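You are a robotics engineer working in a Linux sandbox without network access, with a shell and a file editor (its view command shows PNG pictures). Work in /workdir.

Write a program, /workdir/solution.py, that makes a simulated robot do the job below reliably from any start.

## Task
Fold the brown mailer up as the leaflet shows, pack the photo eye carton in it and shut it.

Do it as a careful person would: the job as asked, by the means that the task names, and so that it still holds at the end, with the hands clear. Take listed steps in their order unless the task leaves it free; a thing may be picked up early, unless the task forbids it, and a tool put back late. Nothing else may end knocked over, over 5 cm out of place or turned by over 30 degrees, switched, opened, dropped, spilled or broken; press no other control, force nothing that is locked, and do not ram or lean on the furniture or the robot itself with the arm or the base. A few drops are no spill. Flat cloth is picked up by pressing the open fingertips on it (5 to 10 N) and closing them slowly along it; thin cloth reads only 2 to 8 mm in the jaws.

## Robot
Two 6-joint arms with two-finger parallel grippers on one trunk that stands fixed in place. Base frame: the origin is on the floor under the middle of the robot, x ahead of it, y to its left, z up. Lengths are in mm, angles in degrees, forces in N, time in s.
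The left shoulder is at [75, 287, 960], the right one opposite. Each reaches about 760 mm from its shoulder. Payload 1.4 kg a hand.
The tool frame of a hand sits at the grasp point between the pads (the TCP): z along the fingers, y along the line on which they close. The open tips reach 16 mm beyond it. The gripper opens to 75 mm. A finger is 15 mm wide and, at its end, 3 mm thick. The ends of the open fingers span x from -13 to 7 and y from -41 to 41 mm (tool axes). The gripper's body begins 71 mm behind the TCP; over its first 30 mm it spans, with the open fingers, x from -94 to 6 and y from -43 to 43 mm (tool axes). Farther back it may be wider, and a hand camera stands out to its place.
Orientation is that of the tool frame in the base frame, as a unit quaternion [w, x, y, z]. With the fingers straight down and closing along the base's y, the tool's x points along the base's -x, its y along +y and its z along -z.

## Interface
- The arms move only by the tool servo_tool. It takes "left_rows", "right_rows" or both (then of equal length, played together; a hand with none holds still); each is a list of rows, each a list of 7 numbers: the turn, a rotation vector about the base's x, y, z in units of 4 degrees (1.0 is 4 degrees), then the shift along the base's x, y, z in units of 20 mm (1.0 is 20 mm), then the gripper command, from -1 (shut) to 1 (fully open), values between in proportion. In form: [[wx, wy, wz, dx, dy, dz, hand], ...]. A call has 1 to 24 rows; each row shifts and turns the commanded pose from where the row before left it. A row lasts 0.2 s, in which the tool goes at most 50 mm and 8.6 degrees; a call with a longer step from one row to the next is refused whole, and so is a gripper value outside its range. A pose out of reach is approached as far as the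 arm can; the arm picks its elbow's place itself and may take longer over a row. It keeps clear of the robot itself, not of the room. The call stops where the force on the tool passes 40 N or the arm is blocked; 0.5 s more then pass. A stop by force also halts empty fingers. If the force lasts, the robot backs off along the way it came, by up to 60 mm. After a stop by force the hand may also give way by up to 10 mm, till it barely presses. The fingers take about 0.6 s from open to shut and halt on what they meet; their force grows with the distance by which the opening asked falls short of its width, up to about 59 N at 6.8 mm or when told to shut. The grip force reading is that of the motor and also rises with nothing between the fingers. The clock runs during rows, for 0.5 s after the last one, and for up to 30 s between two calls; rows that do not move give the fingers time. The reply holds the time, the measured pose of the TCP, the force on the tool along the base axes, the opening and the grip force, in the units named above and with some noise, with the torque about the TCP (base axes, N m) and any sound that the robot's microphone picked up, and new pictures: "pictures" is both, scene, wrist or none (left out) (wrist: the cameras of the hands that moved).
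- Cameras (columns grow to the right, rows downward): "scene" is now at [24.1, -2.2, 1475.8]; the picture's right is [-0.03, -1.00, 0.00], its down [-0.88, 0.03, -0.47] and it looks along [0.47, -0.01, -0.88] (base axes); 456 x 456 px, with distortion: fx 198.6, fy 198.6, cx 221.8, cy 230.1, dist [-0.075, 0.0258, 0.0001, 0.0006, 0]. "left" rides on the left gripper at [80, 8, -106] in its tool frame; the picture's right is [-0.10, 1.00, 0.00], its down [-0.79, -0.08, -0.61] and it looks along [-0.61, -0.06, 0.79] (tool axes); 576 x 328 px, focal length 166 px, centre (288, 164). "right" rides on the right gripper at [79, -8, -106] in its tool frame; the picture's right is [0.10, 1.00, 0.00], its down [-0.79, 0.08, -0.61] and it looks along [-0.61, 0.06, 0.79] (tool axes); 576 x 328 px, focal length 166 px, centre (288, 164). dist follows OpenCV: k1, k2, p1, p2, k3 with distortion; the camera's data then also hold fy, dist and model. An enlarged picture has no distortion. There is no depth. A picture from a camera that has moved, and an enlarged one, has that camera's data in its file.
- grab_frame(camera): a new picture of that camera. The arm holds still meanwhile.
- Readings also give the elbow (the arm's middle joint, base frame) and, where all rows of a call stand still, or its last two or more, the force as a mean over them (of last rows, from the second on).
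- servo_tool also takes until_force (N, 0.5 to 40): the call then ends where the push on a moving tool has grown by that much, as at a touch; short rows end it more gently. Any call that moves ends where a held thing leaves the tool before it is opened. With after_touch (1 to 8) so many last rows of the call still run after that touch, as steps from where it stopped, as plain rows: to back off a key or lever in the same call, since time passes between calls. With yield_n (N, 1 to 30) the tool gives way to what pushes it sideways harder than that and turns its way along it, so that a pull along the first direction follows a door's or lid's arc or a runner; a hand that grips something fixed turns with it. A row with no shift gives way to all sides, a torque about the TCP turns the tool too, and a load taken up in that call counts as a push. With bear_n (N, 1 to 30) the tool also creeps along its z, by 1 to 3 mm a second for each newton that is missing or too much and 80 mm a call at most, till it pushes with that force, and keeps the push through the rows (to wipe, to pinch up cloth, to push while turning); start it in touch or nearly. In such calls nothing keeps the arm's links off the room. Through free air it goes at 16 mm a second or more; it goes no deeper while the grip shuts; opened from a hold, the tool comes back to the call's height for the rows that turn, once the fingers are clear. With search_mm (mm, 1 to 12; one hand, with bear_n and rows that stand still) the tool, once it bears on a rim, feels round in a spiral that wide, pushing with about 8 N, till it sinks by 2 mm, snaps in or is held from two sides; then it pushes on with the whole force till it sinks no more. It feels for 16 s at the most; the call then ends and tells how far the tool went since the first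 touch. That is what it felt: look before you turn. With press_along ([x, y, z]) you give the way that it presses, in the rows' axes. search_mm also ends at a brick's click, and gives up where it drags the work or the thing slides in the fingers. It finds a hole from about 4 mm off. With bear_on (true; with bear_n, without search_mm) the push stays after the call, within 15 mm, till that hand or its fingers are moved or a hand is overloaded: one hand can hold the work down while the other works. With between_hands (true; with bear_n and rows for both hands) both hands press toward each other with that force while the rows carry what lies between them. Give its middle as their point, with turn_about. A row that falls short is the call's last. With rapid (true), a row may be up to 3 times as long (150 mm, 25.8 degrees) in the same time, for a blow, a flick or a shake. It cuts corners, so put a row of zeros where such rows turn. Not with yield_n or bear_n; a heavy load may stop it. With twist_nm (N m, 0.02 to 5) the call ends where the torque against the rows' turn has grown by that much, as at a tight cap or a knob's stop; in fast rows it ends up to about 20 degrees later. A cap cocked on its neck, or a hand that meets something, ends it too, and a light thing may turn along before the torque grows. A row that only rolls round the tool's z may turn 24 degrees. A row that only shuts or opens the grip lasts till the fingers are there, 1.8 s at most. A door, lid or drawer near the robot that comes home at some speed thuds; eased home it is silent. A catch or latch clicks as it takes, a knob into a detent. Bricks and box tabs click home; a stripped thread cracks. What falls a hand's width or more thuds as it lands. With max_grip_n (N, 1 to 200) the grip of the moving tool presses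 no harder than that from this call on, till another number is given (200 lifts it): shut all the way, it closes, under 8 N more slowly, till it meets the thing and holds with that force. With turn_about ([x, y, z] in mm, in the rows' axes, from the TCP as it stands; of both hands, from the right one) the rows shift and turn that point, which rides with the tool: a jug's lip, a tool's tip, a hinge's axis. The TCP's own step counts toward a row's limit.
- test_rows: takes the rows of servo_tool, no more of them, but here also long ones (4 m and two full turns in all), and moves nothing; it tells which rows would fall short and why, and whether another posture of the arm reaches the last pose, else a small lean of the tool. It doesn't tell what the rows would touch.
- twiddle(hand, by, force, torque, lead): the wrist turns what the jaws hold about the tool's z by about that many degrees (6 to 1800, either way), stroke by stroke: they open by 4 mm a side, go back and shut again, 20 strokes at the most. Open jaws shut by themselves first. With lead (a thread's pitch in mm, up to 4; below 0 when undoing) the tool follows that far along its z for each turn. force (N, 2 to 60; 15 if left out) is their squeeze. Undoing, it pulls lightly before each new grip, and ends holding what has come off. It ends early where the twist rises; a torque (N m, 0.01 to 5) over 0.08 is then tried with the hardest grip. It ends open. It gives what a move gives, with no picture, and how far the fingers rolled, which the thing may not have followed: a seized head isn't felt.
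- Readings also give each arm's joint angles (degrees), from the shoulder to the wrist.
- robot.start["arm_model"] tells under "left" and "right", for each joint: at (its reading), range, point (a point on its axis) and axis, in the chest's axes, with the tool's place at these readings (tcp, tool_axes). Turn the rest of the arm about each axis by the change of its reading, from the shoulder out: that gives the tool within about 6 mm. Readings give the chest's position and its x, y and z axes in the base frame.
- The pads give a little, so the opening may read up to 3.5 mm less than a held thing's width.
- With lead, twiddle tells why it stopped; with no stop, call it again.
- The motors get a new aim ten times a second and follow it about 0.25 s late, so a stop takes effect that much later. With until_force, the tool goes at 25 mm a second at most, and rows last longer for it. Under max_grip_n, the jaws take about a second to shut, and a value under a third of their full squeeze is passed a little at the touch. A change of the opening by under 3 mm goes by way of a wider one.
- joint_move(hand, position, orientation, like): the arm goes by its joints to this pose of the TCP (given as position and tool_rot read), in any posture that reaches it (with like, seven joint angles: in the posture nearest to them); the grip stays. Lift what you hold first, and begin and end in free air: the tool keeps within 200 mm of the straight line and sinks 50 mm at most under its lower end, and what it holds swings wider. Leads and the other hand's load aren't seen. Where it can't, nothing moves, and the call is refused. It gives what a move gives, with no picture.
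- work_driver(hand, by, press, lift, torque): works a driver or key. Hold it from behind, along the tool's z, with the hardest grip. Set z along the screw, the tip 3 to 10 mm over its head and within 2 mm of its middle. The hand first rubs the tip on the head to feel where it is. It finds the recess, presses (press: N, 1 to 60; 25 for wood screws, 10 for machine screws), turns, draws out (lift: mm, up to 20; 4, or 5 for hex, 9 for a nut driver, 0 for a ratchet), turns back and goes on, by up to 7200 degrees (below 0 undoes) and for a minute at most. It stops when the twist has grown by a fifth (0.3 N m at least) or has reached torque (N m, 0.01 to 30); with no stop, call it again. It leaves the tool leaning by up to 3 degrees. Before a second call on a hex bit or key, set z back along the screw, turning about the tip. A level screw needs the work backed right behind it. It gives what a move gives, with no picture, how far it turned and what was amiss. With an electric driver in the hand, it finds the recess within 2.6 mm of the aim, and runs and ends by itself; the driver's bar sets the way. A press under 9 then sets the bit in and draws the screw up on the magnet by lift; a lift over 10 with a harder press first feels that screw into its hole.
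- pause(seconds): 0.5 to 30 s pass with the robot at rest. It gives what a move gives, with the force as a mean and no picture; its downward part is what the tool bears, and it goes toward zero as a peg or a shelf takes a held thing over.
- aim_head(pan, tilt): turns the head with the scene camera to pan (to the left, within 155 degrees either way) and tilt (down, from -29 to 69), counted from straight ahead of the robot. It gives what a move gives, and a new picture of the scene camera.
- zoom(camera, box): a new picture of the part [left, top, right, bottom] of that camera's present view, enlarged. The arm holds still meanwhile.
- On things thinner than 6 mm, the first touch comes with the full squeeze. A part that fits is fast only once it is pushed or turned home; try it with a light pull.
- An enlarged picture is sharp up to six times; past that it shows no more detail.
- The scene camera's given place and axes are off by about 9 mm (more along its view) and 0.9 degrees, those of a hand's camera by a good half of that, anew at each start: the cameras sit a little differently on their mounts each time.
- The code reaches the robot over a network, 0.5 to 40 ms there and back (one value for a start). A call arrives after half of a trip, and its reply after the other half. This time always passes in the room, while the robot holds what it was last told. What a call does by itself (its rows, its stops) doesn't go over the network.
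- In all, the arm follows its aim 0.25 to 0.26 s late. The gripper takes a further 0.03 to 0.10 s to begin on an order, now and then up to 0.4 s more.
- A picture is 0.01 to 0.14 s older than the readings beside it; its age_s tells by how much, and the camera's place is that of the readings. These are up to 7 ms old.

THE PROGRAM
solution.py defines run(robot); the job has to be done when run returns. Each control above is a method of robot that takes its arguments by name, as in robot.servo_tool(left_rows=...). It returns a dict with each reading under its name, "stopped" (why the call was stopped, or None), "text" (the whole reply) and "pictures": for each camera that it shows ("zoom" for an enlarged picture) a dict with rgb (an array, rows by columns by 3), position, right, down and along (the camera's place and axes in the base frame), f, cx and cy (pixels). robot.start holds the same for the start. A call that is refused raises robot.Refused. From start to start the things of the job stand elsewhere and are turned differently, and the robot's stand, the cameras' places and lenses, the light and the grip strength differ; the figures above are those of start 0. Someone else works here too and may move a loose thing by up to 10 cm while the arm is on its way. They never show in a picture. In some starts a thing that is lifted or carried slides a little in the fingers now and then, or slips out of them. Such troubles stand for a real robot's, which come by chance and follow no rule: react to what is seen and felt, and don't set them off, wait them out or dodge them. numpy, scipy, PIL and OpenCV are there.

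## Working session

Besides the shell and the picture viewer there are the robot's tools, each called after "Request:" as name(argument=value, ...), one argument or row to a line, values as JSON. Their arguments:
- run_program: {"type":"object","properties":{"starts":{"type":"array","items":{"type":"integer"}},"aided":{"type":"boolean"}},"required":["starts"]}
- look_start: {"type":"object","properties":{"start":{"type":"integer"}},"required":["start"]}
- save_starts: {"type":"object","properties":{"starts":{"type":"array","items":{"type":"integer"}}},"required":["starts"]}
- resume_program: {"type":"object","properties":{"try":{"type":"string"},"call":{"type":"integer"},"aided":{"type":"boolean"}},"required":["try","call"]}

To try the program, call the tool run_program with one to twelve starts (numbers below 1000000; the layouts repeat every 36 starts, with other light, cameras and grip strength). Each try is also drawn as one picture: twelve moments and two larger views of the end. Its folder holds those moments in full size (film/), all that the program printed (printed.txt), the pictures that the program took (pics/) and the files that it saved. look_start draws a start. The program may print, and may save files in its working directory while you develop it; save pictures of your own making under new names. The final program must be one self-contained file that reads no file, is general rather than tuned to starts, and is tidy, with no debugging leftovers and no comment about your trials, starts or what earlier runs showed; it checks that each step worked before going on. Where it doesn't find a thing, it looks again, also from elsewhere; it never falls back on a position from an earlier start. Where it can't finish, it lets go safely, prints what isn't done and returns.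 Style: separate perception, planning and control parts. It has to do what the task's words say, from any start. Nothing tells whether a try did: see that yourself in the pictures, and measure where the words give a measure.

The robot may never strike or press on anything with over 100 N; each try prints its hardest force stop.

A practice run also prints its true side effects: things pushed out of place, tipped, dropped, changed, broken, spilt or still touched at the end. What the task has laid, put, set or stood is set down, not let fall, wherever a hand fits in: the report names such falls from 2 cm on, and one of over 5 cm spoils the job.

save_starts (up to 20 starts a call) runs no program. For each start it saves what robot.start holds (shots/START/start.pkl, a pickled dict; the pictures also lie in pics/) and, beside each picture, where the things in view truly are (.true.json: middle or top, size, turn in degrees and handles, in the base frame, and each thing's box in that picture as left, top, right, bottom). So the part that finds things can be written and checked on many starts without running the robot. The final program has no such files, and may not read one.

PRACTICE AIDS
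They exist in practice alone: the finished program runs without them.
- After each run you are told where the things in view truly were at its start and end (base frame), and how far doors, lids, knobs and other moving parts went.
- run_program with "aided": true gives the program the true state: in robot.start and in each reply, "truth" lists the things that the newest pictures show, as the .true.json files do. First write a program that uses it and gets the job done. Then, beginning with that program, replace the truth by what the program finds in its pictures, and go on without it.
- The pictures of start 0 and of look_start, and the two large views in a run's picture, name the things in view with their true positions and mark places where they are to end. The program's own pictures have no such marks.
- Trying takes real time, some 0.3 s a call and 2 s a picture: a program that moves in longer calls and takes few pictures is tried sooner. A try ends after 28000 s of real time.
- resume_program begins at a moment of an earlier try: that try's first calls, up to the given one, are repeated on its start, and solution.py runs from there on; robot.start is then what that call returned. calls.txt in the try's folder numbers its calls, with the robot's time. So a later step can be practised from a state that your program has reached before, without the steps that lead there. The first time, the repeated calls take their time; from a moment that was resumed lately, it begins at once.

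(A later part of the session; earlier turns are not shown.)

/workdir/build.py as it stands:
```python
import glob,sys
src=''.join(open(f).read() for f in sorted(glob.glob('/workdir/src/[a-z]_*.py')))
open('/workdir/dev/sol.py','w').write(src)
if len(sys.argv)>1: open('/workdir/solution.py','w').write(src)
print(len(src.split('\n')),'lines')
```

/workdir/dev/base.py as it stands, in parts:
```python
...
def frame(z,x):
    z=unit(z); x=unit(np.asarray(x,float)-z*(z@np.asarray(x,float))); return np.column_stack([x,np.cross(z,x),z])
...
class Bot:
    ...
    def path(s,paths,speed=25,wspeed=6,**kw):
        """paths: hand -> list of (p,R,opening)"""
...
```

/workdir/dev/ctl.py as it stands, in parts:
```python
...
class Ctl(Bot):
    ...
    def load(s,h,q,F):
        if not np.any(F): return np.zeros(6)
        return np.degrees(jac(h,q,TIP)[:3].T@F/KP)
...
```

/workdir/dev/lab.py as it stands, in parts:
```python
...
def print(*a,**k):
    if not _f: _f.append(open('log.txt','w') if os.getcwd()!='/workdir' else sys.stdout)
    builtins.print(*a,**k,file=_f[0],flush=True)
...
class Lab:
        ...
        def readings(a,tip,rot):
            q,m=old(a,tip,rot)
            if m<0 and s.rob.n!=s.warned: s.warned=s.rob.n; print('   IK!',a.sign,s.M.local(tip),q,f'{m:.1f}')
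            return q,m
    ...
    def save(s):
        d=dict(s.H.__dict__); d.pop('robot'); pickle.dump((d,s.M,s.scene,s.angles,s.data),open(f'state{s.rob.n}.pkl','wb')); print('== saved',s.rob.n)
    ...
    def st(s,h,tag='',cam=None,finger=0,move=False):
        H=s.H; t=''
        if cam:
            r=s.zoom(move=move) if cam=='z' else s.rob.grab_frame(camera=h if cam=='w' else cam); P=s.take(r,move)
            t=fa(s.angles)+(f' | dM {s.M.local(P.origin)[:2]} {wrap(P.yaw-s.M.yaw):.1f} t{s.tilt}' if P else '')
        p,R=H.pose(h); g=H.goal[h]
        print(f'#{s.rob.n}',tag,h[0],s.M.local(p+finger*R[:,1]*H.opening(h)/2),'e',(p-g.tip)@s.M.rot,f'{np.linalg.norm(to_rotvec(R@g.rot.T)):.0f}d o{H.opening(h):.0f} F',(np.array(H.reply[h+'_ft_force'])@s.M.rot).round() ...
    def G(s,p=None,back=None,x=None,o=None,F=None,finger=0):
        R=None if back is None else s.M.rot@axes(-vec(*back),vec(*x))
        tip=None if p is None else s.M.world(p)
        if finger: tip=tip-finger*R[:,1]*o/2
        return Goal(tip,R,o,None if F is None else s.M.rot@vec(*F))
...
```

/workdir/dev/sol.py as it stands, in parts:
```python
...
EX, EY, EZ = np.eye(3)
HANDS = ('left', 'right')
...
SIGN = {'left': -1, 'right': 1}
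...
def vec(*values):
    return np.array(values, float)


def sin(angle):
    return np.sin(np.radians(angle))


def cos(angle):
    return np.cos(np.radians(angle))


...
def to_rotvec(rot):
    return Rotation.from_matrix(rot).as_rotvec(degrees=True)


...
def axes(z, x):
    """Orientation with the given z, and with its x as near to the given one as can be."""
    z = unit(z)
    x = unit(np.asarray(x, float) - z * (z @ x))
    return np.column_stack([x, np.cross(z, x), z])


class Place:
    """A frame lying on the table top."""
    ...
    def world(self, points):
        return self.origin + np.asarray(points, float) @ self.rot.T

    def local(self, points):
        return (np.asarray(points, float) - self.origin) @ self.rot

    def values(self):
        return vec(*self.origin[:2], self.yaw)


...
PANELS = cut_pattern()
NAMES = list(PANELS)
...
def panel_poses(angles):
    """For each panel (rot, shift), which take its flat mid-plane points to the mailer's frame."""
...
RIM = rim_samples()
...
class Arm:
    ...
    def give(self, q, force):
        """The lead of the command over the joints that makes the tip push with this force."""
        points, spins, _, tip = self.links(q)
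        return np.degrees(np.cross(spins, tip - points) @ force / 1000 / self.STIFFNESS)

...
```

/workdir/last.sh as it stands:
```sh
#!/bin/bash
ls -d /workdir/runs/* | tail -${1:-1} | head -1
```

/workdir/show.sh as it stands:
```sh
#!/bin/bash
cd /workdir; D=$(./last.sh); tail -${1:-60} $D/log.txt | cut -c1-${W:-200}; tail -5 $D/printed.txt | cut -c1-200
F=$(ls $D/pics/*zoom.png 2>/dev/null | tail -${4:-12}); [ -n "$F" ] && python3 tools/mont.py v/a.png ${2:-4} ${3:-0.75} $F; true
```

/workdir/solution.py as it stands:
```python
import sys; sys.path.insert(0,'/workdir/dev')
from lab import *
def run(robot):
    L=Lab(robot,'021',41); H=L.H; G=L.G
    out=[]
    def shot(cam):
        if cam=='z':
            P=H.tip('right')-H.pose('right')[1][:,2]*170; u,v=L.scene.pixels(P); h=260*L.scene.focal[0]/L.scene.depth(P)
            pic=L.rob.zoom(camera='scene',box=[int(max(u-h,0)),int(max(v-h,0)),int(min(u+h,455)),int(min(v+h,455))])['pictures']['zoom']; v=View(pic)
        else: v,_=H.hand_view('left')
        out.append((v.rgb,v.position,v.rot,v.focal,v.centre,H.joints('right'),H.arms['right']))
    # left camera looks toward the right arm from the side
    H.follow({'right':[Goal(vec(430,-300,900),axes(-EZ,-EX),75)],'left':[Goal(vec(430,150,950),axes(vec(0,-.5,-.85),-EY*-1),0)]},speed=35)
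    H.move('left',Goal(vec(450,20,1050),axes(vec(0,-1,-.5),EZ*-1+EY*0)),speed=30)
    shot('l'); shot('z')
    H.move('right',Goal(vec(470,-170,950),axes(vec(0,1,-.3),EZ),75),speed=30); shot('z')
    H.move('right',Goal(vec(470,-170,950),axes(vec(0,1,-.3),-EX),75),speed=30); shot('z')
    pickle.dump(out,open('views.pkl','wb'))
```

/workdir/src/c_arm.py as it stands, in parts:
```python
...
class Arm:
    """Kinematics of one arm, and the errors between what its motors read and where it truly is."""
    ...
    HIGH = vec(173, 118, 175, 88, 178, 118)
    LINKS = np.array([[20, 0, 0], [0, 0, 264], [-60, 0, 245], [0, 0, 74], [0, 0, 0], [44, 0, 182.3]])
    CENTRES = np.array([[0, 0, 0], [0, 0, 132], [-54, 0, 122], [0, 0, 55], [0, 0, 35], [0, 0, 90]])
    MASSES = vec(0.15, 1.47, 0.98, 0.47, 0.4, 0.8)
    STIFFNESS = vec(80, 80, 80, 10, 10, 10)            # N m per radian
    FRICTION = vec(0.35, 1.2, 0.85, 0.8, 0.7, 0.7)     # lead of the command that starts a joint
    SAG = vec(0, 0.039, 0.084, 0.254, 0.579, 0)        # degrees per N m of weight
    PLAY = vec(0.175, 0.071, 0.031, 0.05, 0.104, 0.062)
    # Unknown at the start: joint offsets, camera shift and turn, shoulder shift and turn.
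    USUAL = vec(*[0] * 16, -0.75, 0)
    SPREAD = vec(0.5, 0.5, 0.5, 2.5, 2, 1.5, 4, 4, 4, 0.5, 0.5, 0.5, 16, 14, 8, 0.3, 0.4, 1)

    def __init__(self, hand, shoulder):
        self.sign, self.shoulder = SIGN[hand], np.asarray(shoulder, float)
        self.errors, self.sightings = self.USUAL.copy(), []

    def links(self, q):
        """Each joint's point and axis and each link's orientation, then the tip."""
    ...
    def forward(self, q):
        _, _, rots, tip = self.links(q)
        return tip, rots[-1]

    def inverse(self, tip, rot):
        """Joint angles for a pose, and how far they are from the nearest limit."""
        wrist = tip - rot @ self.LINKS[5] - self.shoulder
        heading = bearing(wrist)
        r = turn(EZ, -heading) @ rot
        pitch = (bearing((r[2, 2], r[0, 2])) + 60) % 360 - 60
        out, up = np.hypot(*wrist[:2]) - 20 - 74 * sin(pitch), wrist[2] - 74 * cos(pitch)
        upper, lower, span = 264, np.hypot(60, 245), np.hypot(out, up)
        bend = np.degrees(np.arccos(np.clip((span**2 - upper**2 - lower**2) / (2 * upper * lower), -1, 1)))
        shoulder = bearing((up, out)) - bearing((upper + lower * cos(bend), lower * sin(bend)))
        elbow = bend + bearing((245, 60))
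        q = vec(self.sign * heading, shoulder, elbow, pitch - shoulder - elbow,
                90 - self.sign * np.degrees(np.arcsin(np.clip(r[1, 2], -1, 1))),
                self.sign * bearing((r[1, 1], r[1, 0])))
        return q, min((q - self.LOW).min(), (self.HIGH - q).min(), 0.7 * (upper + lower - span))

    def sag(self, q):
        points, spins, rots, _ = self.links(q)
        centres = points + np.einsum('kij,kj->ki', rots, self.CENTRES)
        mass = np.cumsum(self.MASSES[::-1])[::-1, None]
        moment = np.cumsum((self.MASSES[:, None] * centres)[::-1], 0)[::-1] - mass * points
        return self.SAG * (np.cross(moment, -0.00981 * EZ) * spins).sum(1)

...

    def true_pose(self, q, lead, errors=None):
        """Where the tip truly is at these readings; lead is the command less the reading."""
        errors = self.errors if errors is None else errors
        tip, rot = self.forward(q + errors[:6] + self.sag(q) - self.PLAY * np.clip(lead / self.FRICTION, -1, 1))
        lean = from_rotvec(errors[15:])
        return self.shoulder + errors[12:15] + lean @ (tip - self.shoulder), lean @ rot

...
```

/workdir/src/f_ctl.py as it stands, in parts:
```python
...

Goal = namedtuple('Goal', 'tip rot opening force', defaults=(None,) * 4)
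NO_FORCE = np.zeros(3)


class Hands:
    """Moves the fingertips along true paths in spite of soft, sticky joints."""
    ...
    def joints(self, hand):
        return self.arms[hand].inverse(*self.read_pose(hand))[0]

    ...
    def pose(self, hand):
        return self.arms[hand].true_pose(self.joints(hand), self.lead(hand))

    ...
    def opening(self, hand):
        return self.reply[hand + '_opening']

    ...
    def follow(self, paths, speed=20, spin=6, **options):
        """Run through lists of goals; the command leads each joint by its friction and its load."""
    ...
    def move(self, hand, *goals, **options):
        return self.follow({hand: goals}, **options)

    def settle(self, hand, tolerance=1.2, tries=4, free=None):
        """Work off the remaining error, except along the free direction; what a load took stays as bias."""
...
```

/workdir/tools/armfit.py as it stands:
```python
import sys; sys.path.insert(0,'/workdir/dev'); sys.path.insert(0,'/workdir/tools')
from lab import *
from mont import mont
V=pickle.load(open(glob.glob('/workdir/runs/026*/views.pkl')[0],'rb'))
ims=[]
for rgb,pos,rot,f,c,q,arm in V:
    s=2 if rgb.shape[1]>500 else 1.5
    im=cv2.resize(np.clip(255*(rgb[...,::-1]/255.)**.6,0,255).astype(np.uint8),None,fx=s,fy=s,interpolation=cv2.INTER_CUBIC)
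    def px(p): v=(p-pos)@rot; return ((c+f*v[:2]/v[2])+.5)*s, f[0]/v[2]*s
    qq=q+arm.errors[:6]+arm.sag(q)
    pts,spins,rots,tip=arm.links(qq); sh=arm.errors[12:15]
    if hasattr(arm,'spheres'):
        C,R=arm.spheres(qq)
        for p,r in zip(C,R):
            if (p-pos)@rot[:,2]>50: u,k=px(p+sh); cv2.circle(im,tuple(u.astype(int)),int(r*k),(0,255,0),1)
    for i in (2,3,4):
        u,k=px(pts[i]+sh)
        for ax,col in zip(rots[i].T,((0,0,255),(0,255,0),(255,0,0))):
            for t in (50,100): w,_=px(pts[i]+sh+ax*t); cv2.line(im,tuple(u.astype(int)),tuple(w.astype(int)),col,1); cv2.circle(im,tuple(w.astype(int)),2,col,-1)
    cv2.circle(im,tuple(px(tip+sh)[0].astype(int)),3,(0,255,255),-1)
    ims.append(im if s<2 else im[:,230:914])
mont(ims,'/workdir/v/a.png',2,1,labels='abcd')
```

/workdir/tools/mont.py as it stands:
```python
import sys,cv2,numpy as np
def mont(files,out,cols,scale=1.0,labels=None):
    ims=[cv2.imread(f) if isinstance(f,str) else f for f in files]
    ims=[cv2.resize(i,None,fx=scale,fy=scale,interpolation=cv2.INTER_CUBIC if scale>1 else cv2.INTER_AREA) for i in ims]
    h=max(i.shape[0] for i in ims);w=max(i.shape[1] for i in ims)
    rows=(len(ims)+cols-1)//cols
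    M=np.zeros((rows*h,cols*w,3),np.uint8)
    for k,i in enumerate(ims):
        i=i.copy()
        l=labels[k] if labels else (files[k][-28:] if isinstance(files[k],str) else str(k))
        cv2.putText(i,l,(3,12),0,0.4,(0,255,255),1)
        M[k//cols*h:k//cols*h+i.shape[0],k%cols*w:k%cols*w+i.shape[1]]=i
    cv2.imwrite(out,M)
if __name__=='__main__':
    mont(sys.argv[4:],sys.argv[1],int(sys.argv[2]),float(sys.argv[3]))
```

View /workdir/v/a.png

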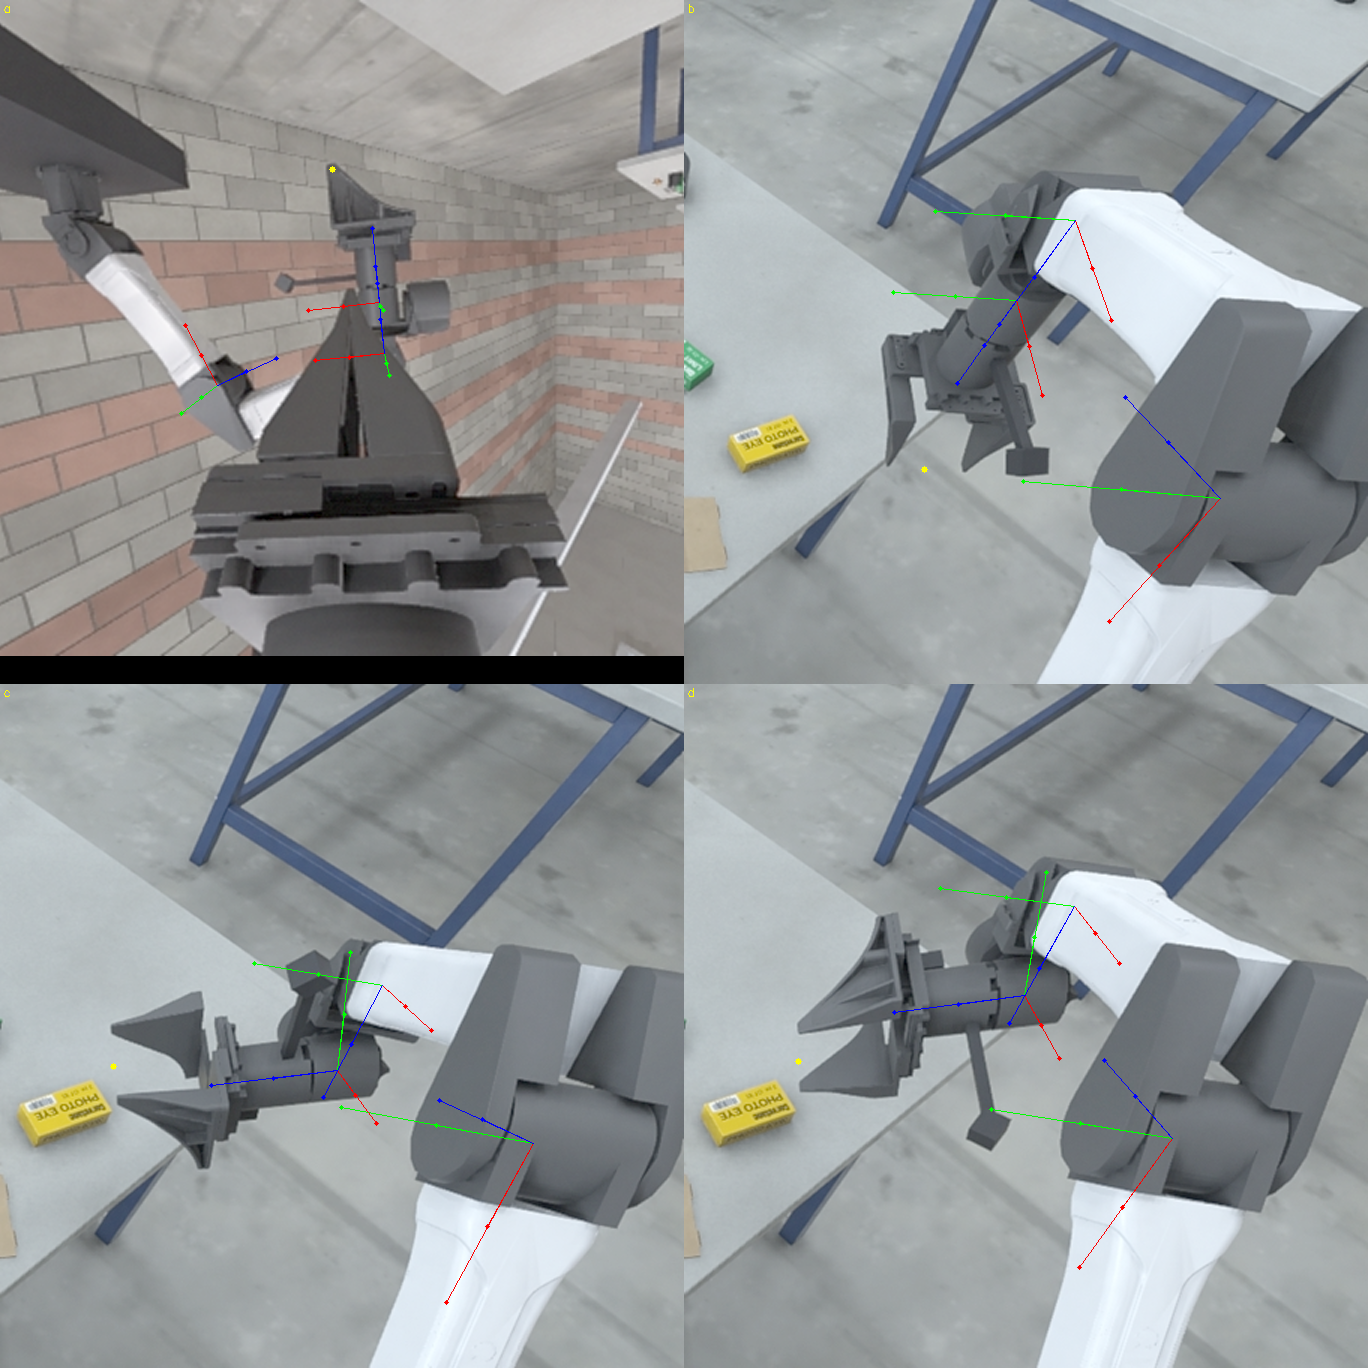

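```bash
cd /workdir; python3 - <<'E'
p='src/c_arm.py'; s=open(p).read()
s=s.replace("""    # Unknown at the start""","""    # Balls that cover the arm: link, middle in the link's frame, radius.
    BALLS = np.array([
        (1, 0, 0, 130, 45), (1, 0, 0, 200, 45), (2, 0, 0, 0, 60), (2, -55, 0, 40, 52), (2, -60, 0, 100, 42),
        (2, -60, 0, 150, 40), (2, -60, 0, 200, 38), (2, -60, 0, 245, 38), (3, -42, 0, 28, 34), (3, -45, 0, 74, 33),
        (3, -72, 0, 74, 37), (4, 0, 0, -12, 35), (4, 0, 0, 25, 32), (4, 0, 0, 55, 33),
        *[(5, x, y, 95, 26) for x in (-30, 0, 30) for y in (-27, 27)], (5, 12, 0, 130, 32), (5, 36, 0, 160, 16),
        (5, 55, 0, 45, 12), (5, 90, 0, 50, 12), (5, 126, 0, 55, 24)])
    # Unknown at the start""")
s=s.replace("""    def inverse(self, tip, rot):""","""    def spheres(self, q):
        points, _, rots, _ = self.links(q)
        link = self.BALLS[:, 0]
        return points[link] + np.einsum('kij,kj->ki', rots[link], self.BALLS[:, 1:4]), self.BALLS[:, 4]

    def inverse(self, tip, rot):""")
open(p,'w').write(s)
E
python3 build.py; python3 tools/armfit.py; python3 - <<'E'
import sys; sys.path.insert(0,'/workdir/dev')
from lab import *
for n in (65,68,76):
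    d,M,sc,_,_=pickle.load(open(f'/workdir/runs/025_start14/state{n}.pkl','rb'))
    H=Hands.__new__(Hands); H.__dict__.update(d)
    S=[]
    for h in HANDS:
        a=H.arms[h]; q=H.joints(h); C,R=a.spheres(q+a.errors[:6]+a.sag(q)); S.append((C+a.errors[12:15],R))
    D=np.linalg.norm(S[0][0][:,None]-S[1][0][None],axis=2)-S[0][1][:,None]-S[1][1][None]
    i,j=np.unravel_index(D.argmin(),D.shape); print(n,D.min(),Arm.BALLS[i],Arm.BALLS[j])
E
python3 -c "
import cv2
im=cv2.imread('/workdir/v/a.png'); cv2.imwrite('/workdir/v/a.png',cv2.resize(im,None,fx=.6,fy=.6,interpolation=cv2.INTER_AREA))"
```

```text
552 lines
65 9.759299659614811 [ 5 90  0 50 12] [  3 -72   0  74  37]
68 23.843902383327645 [  5  30 -27  95  26] [  5 -30 -27  95  26]
76 -8.409664891019816 [  3 -72   0  74  37] [  3 -72   0  74  37]
```

View /workdir/v/a.png

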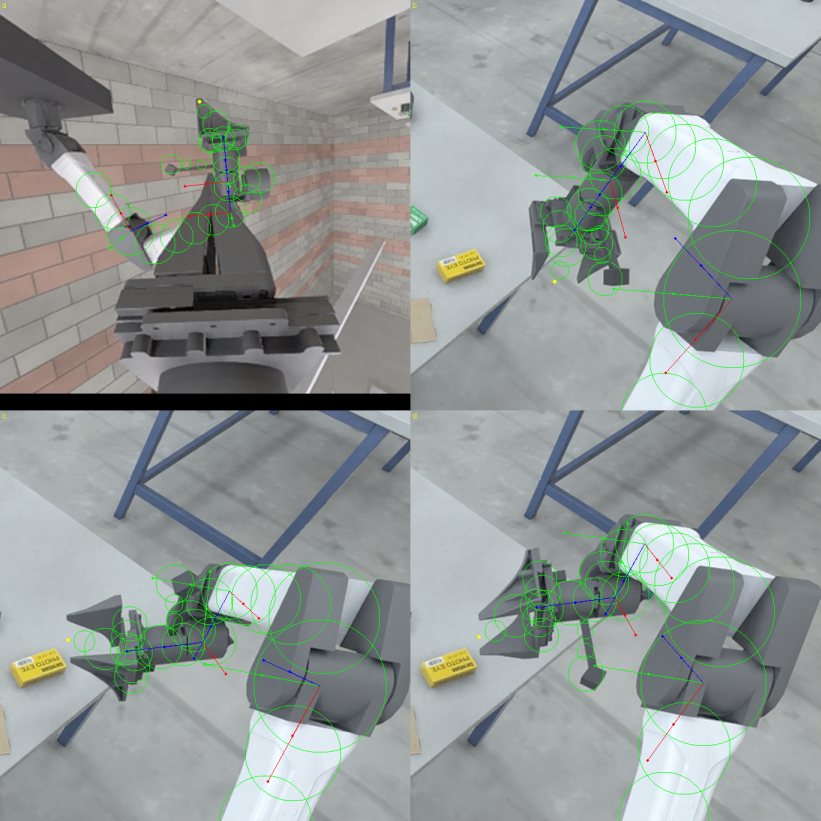

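```bash
cd /workdir
cat > src/e_plan.py <<'E'


# ---------------------------------------------------------------------------------- planning

Goal = namedtuple('Goal', 'tip rot opening force', defaults=(None,) * 4)
NO_FORCE = np.zeros(3)
STAND = 150.0


def card_grid(step=9.0):
    """Rows of (panel, x, y) that cover the blank."""
    rows = [RIM[::2, :3]]
    for index, name in enumerate(NAMES):
        outline = np.array(PANELS[name].outline, np.float32)
        (x0, y0), (x1, y1) = outline.min(0), outline.max(0)
        rows.append([(index, x, y) for x in np.arange(x0 + 3.5, x1, step) for y in np.arange(y0 + 3.5, y1, step)
                     if cv2.pointPolygonTest(outline, (float(x), float(y)), False) > 0])
    return np.vstack(rows)


GRID = card_grid()


def card_points(angles, rows=GRID, lift=0.0):
    """Where these rows of (panel, x, y) lie in the mailer's frame."""
    poses = panel_poses(angles)
    rots, shifts = (np.array([poses[name][k] for name in NAMES]) for k in (0, 1))
    index = rows[:, 0].astype(int)
    return np.einsum('kij,kj->ki', rots[index], np.c_[rows[:, 1:3], np.full(len(rows), lift)]) + shifts[index]


def hand_gap(goal, points):
    """About how far each point is from the fingers, the gripper's body and the camera."""
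    x, y, z = ((points - goal.tip) @ goal.rot).T
    depth, aside = -z, np.abs(y) - goal.opening / 2
    finger = np.max([-depth, depth - 90, x - 7, 0.71 * (-x - 8 - depth), -aside, 0.95 * (aside - 3 - 0.32 * depth)], 0)
    body = np.max([85 - depth, depth - 190, x - 7, -x - 94, np.abs(y) - 48], 0)
    camera = np.max([np.abs(depth - 130) - 18, -x, x - 100, np.abs(y) - 22], 0)
    return np.min([finger, body, camera], 0)


def arm_balls(arm, goal):
    """The balls of an arm at a goal, and its margin to the joint limits and to the robot's stand."""
    q, margin = arm.readings(goal.tip, goal.rot)
    centres, radii = arm.spheres(q + arm.errors[:6])
    lead = q + arm.give(q, NO_FORCE if goal.force is None else goal.force)
    aimed = arm.spheres(lead)[0]
    room = np.maximum(aimed[:, 0] - STAND, aimed[:, 2] - 910) - radii
    return centres + arm.errors[12:15], radii, min(margin, (lead - Arm.LOW).min(), (Arm.HIGH - lead).min()), room.min()


def ball_gap(first, second):
    return (np.linalg.norm(first[0][:, None] - second[0], axis=2) - first[1][:, None] - second[1]).min()
E
python3 - <<'E'
p='/workdir/src/f_ctl.py'; s=open(p).read()
s=s.replace("""Goal = namedtuple('Goal', 'tip rot opening force', defaults=(None,) * 4)
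NO_FORCE = np.zeros(3)


""","")
open(p,'w').write(s)
p='/workdir/dev/lab.py'; s=open(p).read()
s=s.replace("f'{np.linalg.norm(to_rotvec(R@g.rot.T)):.0f}d o{H.opening(h):.0f} F'","f'{np.linalg.norm(to_rotvec(R@g.rot.T)):.0f}d o{H.opening(h):.0f} gap{s.gap():.0f} F'")
s=s.replace("""    def G(s,""","""    def gap(s): return ball_gap(*[arm_balls(s.H.arms[h],Goal(*s.H.pose(h))) for h in HANDS])
    def G(s,""")
s+='''
class Off:
    """offline checks"""
    G=Lab.G
    def __init__(s,x=382,y=86,yaw=-81):
        s.M=Place(x,y,yaw); s.arms={h:Arm(h,(60,-300*SIGN[h],960)) for h in HANDS}
        for a in s.arms.values(): a.errors=a.errors*0
    def chk(s,gl,gr,angles=None,skip=()):
        B=[arm_balls(s.arms[h],g) if g else None for h,g in zip(HANDS,(gl,gr))]; t=''
        for h,g,b in zip(HANDS,(gl,gr),B):
            if g is None: continue
            t+=f'{h[0]}: lim{b[2]:4.0f} stand{b[3]:4.0f} tab{(b[0][:,2]-b[1]).min()-730:4.0f} '
            if angles is not None:
                keep=np.array([NAMES[int(i)] not in skip for i in GRID[:,0]]); P=s.M.world(card_points(angles))[keep]; d=hand_gap(g,P); far=np.linalg.norm(P-g.tip,axis=1)>12; d[~far]=99
                t+=f'card{d.min():4.0f} {NAMES[int(GRID[keep][d.argmin(),0])]:15s}'
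        if gl and gr: t+=f' gap{ball_gap(*B):4.0f}'
        return t
'''
open(p,'w').write(s)
E
python3 build.py; cat > /tmp/t.py <<'E'
import sys; sys.path.insert(0,'/workdir/dev')
from lab import *
for P in ((382,86,-81),(350,100,-95)):
  O=Off(*P); G=O.G; fs=1 if (axes(-EZ,-EY)[:,1]@-EX)>0 else -1
  def sc(x,z,t,F,y=172,o=75,l=0): return G((x,y,z),(-sin(t),-sin(l),cos(t)),(0,-1,0),o,(F,0,0),finger=fs)
  for hb,hx in (((.25,-.25,.93),(1,0,0)),((.25,-.25,.93),(.5,.87,0)),((.3,-.3,.9),(.7,.7,0))):
    gr=G((65,135,3),hb,hx,0,(0,0,-14)); print(P,hb,hx)
    for gl in (sc(-126,0,6,6),sc(-115,28,12,4),sc(-100,0,40,0),G((-92,172,12),(-.7,-.2,.7),(0,-1,0),0)): print('  ',O.chk(gl,gr))
  gr=G((55,-32,3),(.2,-.2,.95),(1,0,0),0,(0,0,-18))
  for th,la in((0,0),(30,20),(60,30),(90,35),(120,40),(150,45)):
    for w in (50,):
      A={'back':th,'lid':la-th,'left wing':w}; R,t=panel_poses(A)['left wing']
      gl=G(R@vec(-94,172,0)+t,R@vec(-1,0,0),R@vec(0,-1,0),0); print(th,la,O.M.local(gl.tip),O.chk(gl,gr,A,('left wing','floor')))
E
python3 /tmp/t.py
```

```text
601 lines
(382, 86, -81) (0.25, -0.25, 0.93) (1, 0, 0)
   l: lim  13 stand  43 tab  16 r: lim  22 stand  41 tab  18  gap  48
   l: lim  14 stand  52 tab  48 r: lim  22 stand  41 tab  18  gap  46
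   l: lim  30 stand  56 tab  32 r: lim  22 stand  41 tab  18  gap  78
   l: lim  45 stand  76 tab  19 r: lim  22 stand  41 tab  18  gap 102
(382, 86, -81) (0.25, -0.25, 0.93) (0.5, 0.87, 0)
   l: lim  13 stand  43 tab  16 r: lim  -1 stand  60 tab  15  gap  84
   l: lim  14 stand  52 tab  48 r: lim  -1 stand  60 tab  15  gap  96
   l: lim  30 stand  56 tab  32 r: lim  -1 stand  60 tab  15  gap 119
   l: lim  45 stand  76 tab  19 r: lim  -1 stand  60 tab  15  gap 139
(382, 86, -81) (0.3, -0.3, 0.9) (0.7, 0.7, 0)
   l: lim  13 stand  43 tab  16 r: lim  14 stand  62 tab  15  gap  77
   l: lim  14 stand  52 tab  48 r: lim  14 stand  62 tab  15  gap  90
   l: lim  30 stand  56 tab  32 r: lim  14 stand  62 tab  15  gap 115
   l: lim  45 stand  76 tab  19 r: lim  14 stand  62 tab  15  gap 129
0 0 [-89.9 172.   10.4] l: lim  31 stand  53 tab  18 card  12 lid            r: lim  63 stand  84 tab  15 card  18 front           gap 155
30 20 [-89.9 158.1  57.7] l: lim  50 stand  99 tab  67 card  12 lid            r: lim  63 stand  84 tab  15 card  18 front           gap 135
60 30 [-89.9 132.7  86.3] l: lim  52 stand 117 tab  95 card  12 lid            r: lim  63 stand  84 tab  15 card  18 front           gap 118
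90 35 [-89.9 102.7  97.6] l: lim  49 stand 125 tab 105 card  12 lid            r: lim  63 stand  84 tab  15 card  18 front           gap  93
120 40 [-89.9  72.3  94.4] l: lim  37 stand 107 tab  95 card  12 lid            r: lim  63 stand  84 tab  15 card  18 front           gap  78
150 45 [-89.9  48.7  78.5] l: lim  26 stand  83 tab  67 card  12 lid            r: lim  63 stand  84 tab  15 card  18 front           gap  75
(350, 100, -95) (0.25, -0.25, 0.93) (1, 0, 0)
   l: lim  10 stand  38 tab  16 r: lim  52 stand  65 tab  17  gap  48
   l: lim   9 stand  45 tab  48 r: lim  52 stand  65 tab  17  gap  46
   l: lim  11 stand  35 tab  32 r: lim  52 stand  65 tab  17  gap  78
   l: lim  42 stand  63 tab  19 r: lim  52 stand  65 tab  17  gap 101
(350, 100, -95) (0.25, -0.25, 0.93) (0.5, 0.87, 0)
   l: lim  10 stand  38 tab  16 r: lim  16 stand  76 tab  14  gap  84
   l: lim   9 stand  45 tab  48 r: lim  16 stand  76 tab  14  gap  85
   l: lim  11 stand  35 tab  32 r: lim  16 stand  76 tab  14  gap 119
   l: lim  42 stand  63 tab  19 r: lim  16 stand  76 tab  14  gap 139
(350, 100, -95) (0.3, -0.3, 0.9) (0.7, 0.7, 0)
   l: lim  10 stand  38 tab  16 r: lim  31 stand  78 tab  14  gap  77
   l: lim   9 stand  45 tab  48 r: lim  31 stand  78 tab  14  gap  88
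   l: lim  11 stand  35 tab  32 r: lim  31 stand  78 tab  14  gap 115
   l: lim  42 stand  63 tab  19 r: lim  31 stand  78 tab  14  gap 129
0 0 [-89.9 172.   10.4] l: lim   9 stand  28 tab  18 card  12 lid            r: lim  64 stand  62 tab  15 card  18 front           gap  92
30 20 [-89.9 158.1  57.7] l: lim  46 stand  91 tab  67 card  12 lid            r: lim  64 stand  62 tab  15 card  18 front           gap 135
60 30 [-89.9 132.7  86.3] l: lim  46 stand 112 tab  95 card  12 lid            r: lim  64 stand  62 tab  15 card  18 front           gap 123
90 35 [-89.9 102.7  97.6] l: lim  45 stand 122 tab 105 card  12 lid            r: lim  64 stand  62 tab  15 card  18 front           gap  95
120 40 [-89.9  72.3  94.4] l: lim  44 stand 127 tab  95 card  12 lid            r: lim  64 stand  62 tab  15 card  18 front           gap  74
150 45 [-89.9  48.7  78.5] l: lim  33 stand 100 tab  67 card  12 lid            r: lim  64 stand  62 tab  15 card  18 front           gap  69
```

```bash
cd /workdir; cat > solution.py <<'E'
import sys; sys.path.insert(0,'/workdir/dev')
from lab import *
def run(robot):
    L=Lab(robot,'021',41); H=L.H; G=L.G
    fs=1 if (axes(-EZ,-EY)[:,1]@-EX)>0 else -1
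    def sc(x,z,t,F,Fz=0,y=175,o=75): return G((x,y,z),(-sin(t),0,cos(t)),(0,-1,0),o,(F,0,Fz),finger=fs)
    hb,hx=(.25,-.25,.93),(.85,.5,0)
    H.follow({'right':[G((65,140,110),hb,hx,0),G((65,140,30))],'left':[sc(-135,110,6,0),sc(-135,20,6,0)]},speed=35)
    H.settle('right',2); H.move('right',G((65,140,4)),speed=8); H.move('right',G(F=(0,0,-17))); L.st('right','hold','z')
    H.settle('left',2); H.move('left',sc(-135,-1,6,0,-2),speed=6); L.st('left','down',finger=fs)
    H.move('left',sc(-126,-1,6,0,-2),sc(-126,-1,6,6,-1),speed=3); L.st('left','push',None,fs)
    def arc(a,t,F): return sc(-82.4-43.4*cos(a),43.4*sin(a),t,F)
    H.move('left',arc(15,6,6),arc(30,8,6),arc(42,12,4),arc(45,14,0),speed=5); L.st('left','flick','w',fs)
    H.move('left',sc(-140,30,30,0),sc(-140,8,45,0),sc(-138,-1,45,0,-1),speed=10); L.st('left','back','w',fs)
    H.move('left',sc(-97,-1,45,1,-1),speed=6); L.st('left','under','z',fs); L.save()
    def pin(th,la,w,o=0,u=12):
        R,t=panel_poses({'back':th,'lid':la-th,'left wing':w})['left wing']
        return G(R@vec(-82.4-u,175,0)+t,R@vec(-1,0,0),R@vec(0,-1,0),o,(0,0,0))
    H.move('left',sc(-94,6,45,0,o=60),sc(-93,8,45,0,o=30),sc(-92.5,8.5,45,0,o=12),pin(0,0,45),speed=6); H.move('left',Goal(),Goal()); L.st('left','pinched','z'); print(H.reply['left_grasp_force'],H.opening('left'))
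    H.move('right',G(F=(0,0,0)),G((65,140,35))); H.move('right',G((55,-32,35),(.2,-.2,.95),(1,0,0))); H.settle('right',2);H.move('right',G((55,-32,4)),speed=8); H.move('right',G(F=(0,0,-18))); L.st('right','hold','z')
    L.save()
    for th,la in((30,20),(60,30),(90,35),(120,40),(140,45),(152,45)):
        H.move('left',pin(th,la,50),speed=8,spin=3); L.st('left',f'{th} {la-th}','z')
    L.save()
E
```

```text
(no output)
```

Request:
resume_program(
  try="runs/021_start14",
  call=41,
  aided=true,
)

```text
start 14: the program ran to its end; ended at 105 s after 44 calls; force stops 0; side effects: mailer is still touched; picture: runs/027_start14/film.png
truly, at the start (base frame, mm): brown mailer middle [382.0, 86.0, 731.0], turned -81.0 degrees; photo eye carton middle [549.0, -175.0, 743.0], turned 117.0 degrees; brown mailer inside top [386.0, 86.0, 733.0], turned -81.0 degrees; brown mailer left front ear middle [283.0, 185.0, 731.0], turned to -0.0 degrees (shut 90.0, open 0.0); brown mailer front wall middle [301.0, 72.0, 731.0], turned to 0.0 degrees (shut 90.0, open 0.0); brown mailer left outer wall middle [363.0, 204.0, 731.0], turned to -0.0 degrees (shut 90.0, open 0.0); brown mailer left wall top middle [358.0, 233.0, 731.0], turned to 0.0 degrees (shut 90.0, open 0.0); brown mailer left inner wall middle [353.0, 262.0, 731.0], turned to 0.0 degrees (shut 90.0, open 0.0); brown mailer left back ear middle [444.0, 212.0, 731.0], turned to 0.0 degrees (shut 90.0, open 0.0); brown mailer back wall middle [465.0, 99.0, 731.0], turned to -0.0 degrees (shut 90.0, open 0.0); brown mailer right front ear middle [321.0, -41.0, 731.0], turned to -0.0 degrees (shut 90.0, open 0.0); brown mailer right outer wall middle [402.0, -33.0, 731.0], turned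 to -0.0 degrees (shut 90.0, open 0.0); brown mailer left lid wing middle [529.0, 212.0, 731.0], turned to 0.0 degrees (shut 90.0, open 0.0); brown mailer right wall top middle [407.0, -62.0, 731.0], turned to 0.0 degrees (shut 90.0, open 0.0); brown mailer right back ear middle [482.0, -14.0, 731.0], turned to 0.0 degrees (shut 90.0, open 0.0); brown mailer lid middle [545.0, 112.0, 731.0], turned to -0.0 degrees (shut 90.0, open 0.0)
truly, at the end (base frame, mm): brown mailer middle [386.0, 78.0, 731.0], turned -84.0 degrees; brown mailer inside top [390.0, 78.0, 733.0], turned -84.0 degrees; brown mailer front wall middle [304.0, 69.0, 731.0], turned to 0.0 degrees (shut 90.0, open 0.0); brown mailer right outer wall middle [399.0, -42.0, 731.0], turned to 0.0 degrees (shut 90.0, open 0.0); brown mailer right front ear middle [317.0, -45.0, 732.0], turned to 0.2 degrees (shut 90.0, open 0.0); brown mailer left outer wall middle [374.0, 197.0, 732.0], turned to 0.0 degrees (shut 90.0, open 0.0); brown mailer left wall top middle [371.0, 227.0, 732.0], turned to 0.0 degrees (shut 90.0, open 0.0); brown mailer right wall top middle [402.0, -71.0, 732.0], turned to 0.0 degrees (shut 90.0, open 0.0); brown mailer left back ear middle [456.0, 200.0, 732.0], turned to 0.0 degrees (shut 90.0, open 0.0); brown mailer left inner wall middle [368.0, 256.0, 732.0], turned to 0.0 degrees (shut 90.0, open 0.0); brown mailer back wall middle [469.0, 86.0, 732.0], turned to -0.0 degrees (shut 90.0, open 0.0); brown mailer right inner wall middle [405.0, -101.0, 732.0], turned to 0.0 degrees (shut 90.0, open 0.0); brown mailer right back ear middle [480.0, -28.0, 732.0], turned to 0.2 degrees (shut 90.0, open 0.0); brown mailer left front ear middle [293.0, 183.0, 732.0], turned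 to 0.0 degrees (shut 90.0, open 0.0); brown mailer left lid wing middle [541.0, 196.0, 732.0], turned to -0.0 degrees (shut 90.0, open 0.0); brown mailer lid middle [550.0, 95.0, 732.0], turned to -0.0 degrees (shut 90.0, open 0.0)
truly, parts that move: brown mailer left front ear turns from 90 (shut) to 0 (open) degrees: -0 at the start, -0 to -0 on the way, 0 at the end; brown mailer front wall turns from 90 (shut) to 0 (open) degrees: 0 at the start, 0 to 0 on the way, 0 at the end; brown mailer left outer wall turns from 90 (shut) to 0 (open) degrees: -0 at the start, -0 to -0 on the way, 0 at the end; brown mailer left wall top turns from 90 (shut) to 0 (open) degrees: 0 at the start, 0 to 0 on the way, 0 at the end; brown mailer left inner wall turns from 90 (shut) to 0 (open) degrees: 0 at the start, 0 to 0 on the way, 0 at the end; brown mailer left back ear turns from 90 (shut) to 0 (open) degrees: 0 at the start, 0 to 0 on the way, 0 at the end; brown mailer back wall turns from 90 (shut) to 0 (open) degrees: -0 at the start, -0 to -0 on the way, -0 at the end; brown mailer right front ear turns from 90 (shut) to 0 (open) degrees: -0 at the start, -0 to 0.2 on the way, 0.2 at the end
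```

```bash
cd /workdir; ./show.sh 40 4 0.65
```

```text
   #48 ! stopped in row 4 (right hand): the arm was blocked (hand on something outside); the commanded pose is now the measured one stopped in row 4 (right hand): the arm was blocked (hand on somethin
#49 hold r [ 64.4 139.1   2.8] e [0. 0. 0.] 0d o0 gap69 F [ 2. -1.  3.]  | dM [-0.1 -0.1] -0.1 t0
#54 down l [-133.7  169.6    1.4] e [ 1.  -5.4  1.9] 1d o74 gap68 F [-1. -4.  3.] 
#55 push l [-125.2  171.4   -0.6] e [ 0.8 -3.3  0.5] 1d o75 gap61 F [-6. -6. -0.] 
#57 flick l [-112.7  175.4   20.6] e [ 0.1  0.8 -9.6] 1d o75 gap70 F [ 2.  9. -2.]  | dM [8.8 2.6] -3.6 t0
#59 back l [-141.5  175.8   -0.1] e [-2.9  0.7 -0.2] 2d o74 gap132 F [-2.  0.  6.]  | dM [8.6 2.7] -3.6 t0
#61 under l [-118.4  179.4    0.9] e [-20.3   5.4   0.6] 4d o75 gap114 F [-3.  4.  1.]  | dM [8.6 2.7] -3.6 t0
== saved 61
#64 pinched l [-95.4 170.4   5.4] e [-4.5 -4.6 -4.5] 1d o0 gap117 F [-0.  1. -0.]  | dM [8.4 2.7] -3.5 t0
41.1 0.0
#73 hold r [ 55.4 -34.2   2.5] e [ 0.4 -2.2 -1.5] 1d o0 gap164 F [ 2. -3. 19.]  | dM [8.4 2.7] -3.6 t0
== saved 73
#75 30 -10 l [-94.4 155.2  55.6] e [-4.2 -5.6 -3.4] 2d o0 gap137 F [ 1.  4. -1.]  | dM [8.4 2.7] -3.6 t0
#77 60 -30 l [-95.6 130.3  86.6] e [-5.4 -4.9 -1.5] 2d o0 gap120 F [-1.  4. -2.]  | dM [8.4 2.7] -3.6 t0
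#79 90 -55 l [-93.4 102.  100.7] e [-3.3 -2.9  1.2] 1d o0 gap94 F [-1.  4. -1.]  | dM [8.4 2.7] -3.6 t0
#81 120 -80 l [-93.3  68.9  98.5] e [-3.2 -5.5  2. ] 2d o0 gap78 F [ 0.  4. -1.]  | dM [8.4 2.7] -3.6 t0
#83 140 -95 l [-93.5  50.3  92.9] e [-3.4 -5.6  4.5] 2d o0 gap73 F [-1.  4. -3.]  | dM [8.4 2.7] -3.6 t0
#85 152 -107 l [-93.9  41.6  79.4] e [-3.7 -8.1  0.2] 2d o0 gap74 F [-1.  1.  3.]  | dM [8.4 2.7] -3.6 t0
== saved 85
```

View /workdir/v/a.png

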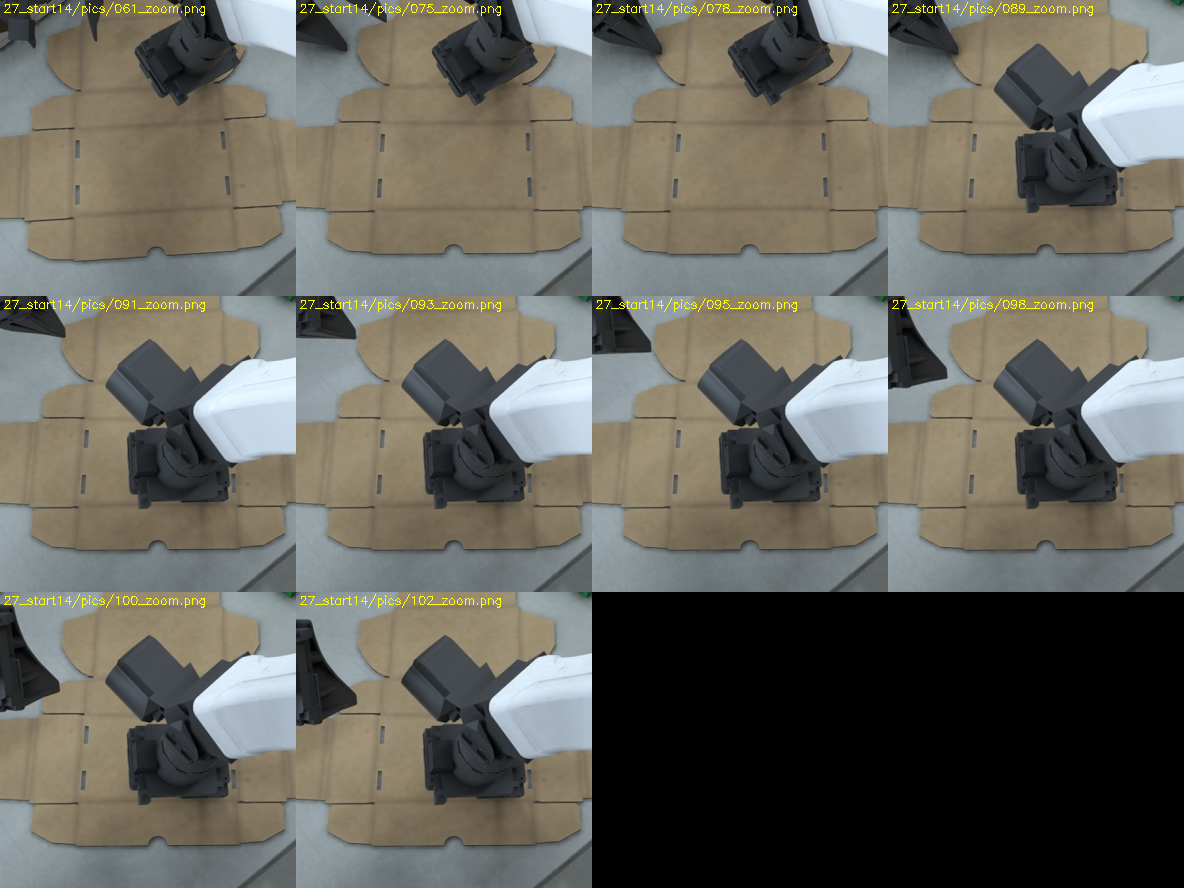

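```bash
cd /workdir; python3 - <<'E'
p='src/c_arm.py'; s=open(p).read()
s=s.replace("""    def true_pose(self""","""    def bearable(self, goal, force):
        \"\"\"The force, scaled down till the lead that it takes does not count as a blocked arm.\"\"\"
        q, _ = self.readings(goal.tip, goal.rot)
        (tip0, rot0), (tip1, rot1) = self.forward(q), self.forward(q + self.give(q, force))
        return force * min(1, 88 / np.linalg.norm(tip1 - tip0), 13 / np.linalg.norm(to_rotvec(rot1 @ rot0.T)))

    def true_pose(self""")
open(p,'w').write(s)
p='/workdir/dev/lab.py'; s=open(p).read()
s=s.replace("""    def gap(s)""","""    def hold(s,h,p,b,x,F=(0,0,-20),o=0,up=30):
        H=s.H; H.move(h,s.G((p[0],p[1],up),b,x,o,(0,0,0)),speed=25); H.settle(h,2); H.move(h,s.G((p[0],p[1],3)),speed=8)
        f=H.arms[h].bearable(H.goal[h],s.M.rot@vec(*F)); H.move(h,Goal(force=f)); s.st(h,f'hold {f@s.M.rot}')
    def gap(s)""")
open(p,'w').write(s)
s=open('solution.py').read()
s=s.replace("""    H.settle('right',2); H.move('right',G((65,140,4)),speed=8); H.move('right',G(F=(0,0,-17))); L.st('right','hold','z')
""","""    L.hold('right',(65,140),hb,hx,(-4,3,-20))
""").replace("""H.move('right',G((55,-32,35),(.2,-.2,.95),(1,0,0))); H.settle('right',2);H.move('right',G((55,-32,4)),speed=8); H.move('right',G(F=(0,0,-18))); L.st('right','hold','z')""","""L.hold('right',(55,-32),(.2,-.2,.95),(1,0,0),(0,2,-20))""").replace("sc(-126,-1,6,6,-1)","sc(-126,-1,6,5,-1)").replace("arc(15,6,6),arc(30,8,6)","arc(15,6,5),arc(30,8,5)")
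s=s.replace("""L.st('left','back','w',fs)
""","""L.st('left','back','w',fs)
    if L.angles['left wing']<3: return
""")
open('solution.py','w').write(s)
E
python3 build.py
```

```text
607 lines
```

Request:
resume_program(
  try="runs/021_start14",
  call=41,
  aided=true,
)

```text
start 14: the program ran to its end; ended at 81 s after 16 calls; force stops 0; side effects: mailer lid is still touched; mailer leaflet is still touched; picture: runs/028_start14/film.png
truly, at the start (base frame, mm): brown mailer middle [382.0, 86.0, 731.0], turned -81.0 degrees; photo eye carton middle [549.0, -175.0, 743.0], turned 117.0 degrees; brown mailer inside top [386.0, 86.0, 733.0], turned -81.0 degrees; brown mailer left front ear middle [283.0, 185.0, 731.0], turned to -0.0 degrees (shut 90.0, open 0.0); brown mailer front wall middle [301.0, 72.0, 731.0], turned to 0.0 degrees (shut 90.0, open 0.0); brown mailer left outer wall middle [363.0, 204.0, 731.0], turned to -0.0 degrees (shut 90.0, open 0.0); brown mailer left wall top middle [358.0, 233.0, 731.0], turned to 0.0 degrees (shut 90.0, open 0.0); brown mailer left inner wall middle [353.0, 262.0, 731.0], turned to 0.0 degrees (shut 90.0, open 0.0); brown mailer left back ear middle [444.0, 212.0, 731.0], turned to 0.0 degrees (shut 90.0, open 0.0); brown mailer back wall middle [465.0, 99.0, 731.0], turned to -0.0 degrees (shut 90.0, open 0.0); brown mailer right front ear middle [321.0, -41.0, 731.0], turned to -0.0 degrees (shut 90.0, open 0.0); brown mailer right outer wall middle [402.0, -33.0, 731.0], turned to -0.0 degrees (shut 90.0, open 0.0); brown mailer left lid wing middle [529.0, 212.0, 731.0], turned to 0.0 degrees (shut 90.0, open 0.0); brown mailer right wall top middle [407.0, -62.0, 731.0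], turned to 0.0 degrees (shut 90.0, open 0.0); brown mailer right back ear middle [482.0, -14.0, 731.0], turned to 0.0 degrees (shut 90.0, open 0.0); brown mailer lid middle [545.0, 112.0, 731.0], turned to -0.0 degrees (shut 90.0, open 0.0)
truly, at the end (base frame, mm): brown mailer middle [383.0, 86.0, 732.0], turned -81.0 degrees; brown mailer inside top [387.0, 86.0, 733.0], turned -81.0 degrees; brown mailer left lid wing middle [530.0, 212.0, 731.0], turned to -0.0 degrees (shut 90.0, open 0.0); brown mailer right lid wing middle [563.0, 13.0, 732.0], turned to 0.2 degrees (shut 90.0, open 0.0); brown mailer right back ear middle [482.0, -14.0, 732.0], turned to 0.1 degrees (shut 90.0, open 0.0); brown mailer lid middle [545.0, 112.0, 731.0], turned to 0.1 degrees (shut 90.0, open 0.0); brown mailer back wall middle [465.0, 99.0, 731.0], turned to -0.0 degrees (shut 90.0, open 0.0); brown mailer left back ear middle [445.0, 212.0, 732.0], turned to -0.0 degrees (shut 90.0, open 0.0); brown mailer tuck flap middle [622.0, 125.0, 732.0], turned to 0.1 degrees (shut 90.0, open 0.0); brown mailer right outer wall middle [402.0, -33.0, 732.0], turned to 0.0 degrees (shut 90.0, open 0.0); brown mailer right wall top middle [407.0, -62.0, 732.0], turned to -0.0 degrees (shut 90.0, open 0.0); brown mailer right inner wall middle [412.0, -91.0, 732.0], turned to -0.0 degrees (shut 90.0, open 0.0); brown mailer left outer wall middle [363.0, 204.0, 732.0], turned to -0.0 degrees (shut 90.0, open 0.0); brown mailer left wall top middle [358.0, 233.0, 732.0], turned to -0.0 degrees (shut 90.0, open 0.0); limit switch carton middle [686.0, -49.0, 743.0], turned 48.0 degrees; brown mailer left inner wall middle [353.0, 262.0, 732.0], turned to -0.0 degrees (shut 90.0, open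 0.0)
truly, parts that move: brown mailer left front ear turns from 90 (shut) to 0 (open) degrees: -0 at the start, -0 to -0 on the way, -0 at the end; brown mailer front wall turns from 90 (shut) to 0 (open) degrees: 0 at the start, 0 to 0 on the way, 0 at the end; brown mailer left outer wall turns from 90 (shut) to 0 (open) degrees: -0 at the start, -0 to -0 on the way, -0 at the end; brown mailer left wall top turns from 90 (shut) to 0 (open) degrees: 0 at the start, 0 to 0 on the way, -0 at the end; brown mailer left inner wall turns from 90 (shut) to 0 (open) degrees: 0 at the start, 0 to 0 on the way, -0 at the end; brown mailer left back ear turns from 90 (shut) to 0 (open) degrees: 0 at the start, 0 to 0 on the way, -0 at the end; brown mailer back wall turns from 90 (shut) to 0 (open) degrees: -0 at the start, -0 to -0 on the way, -0 at the end; brown mailer right front ear turns from 90 (shut) to 0 (open) degrees: -0 at the start, -0 to -0 on the way, -0 at the end
```

```bash
cd /workdir; ./show.sh 40 4 0.6
```

```text
#48 hold [ -3.    2.3 -15.1] r [ 62.7 136.9   1.7] e [-2.3 -3.1 -1.3] 1d o0 gap70 F [ 1.  0. 15.] 
#52 down l [-129.5  176.6    2.8] e [5.2 1.2 3.6] 1d o74 gap66 F [ 1. -4.  6.] 
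#53 push l [-123.7  176.7   -1.3] e [ 2.3  1.6 -0.5] 0d o75 gap58 F [ -6. -11.   2.] 
#55 flick l [-110.6  176.6   20. ] e [  2.1   1.7 -10.3] 1d o75 gap69 F [ 2.  7. -2.]  | dM [-0.3  0.2] -0.0 t0
#57 back l [-139.9  178.4   -0.1] e [-1.3  3.1  0. ] 2d o74 gap131 F [-3.  3.  6.]  | dM [-0.3  0.2] -0.0 t0
```

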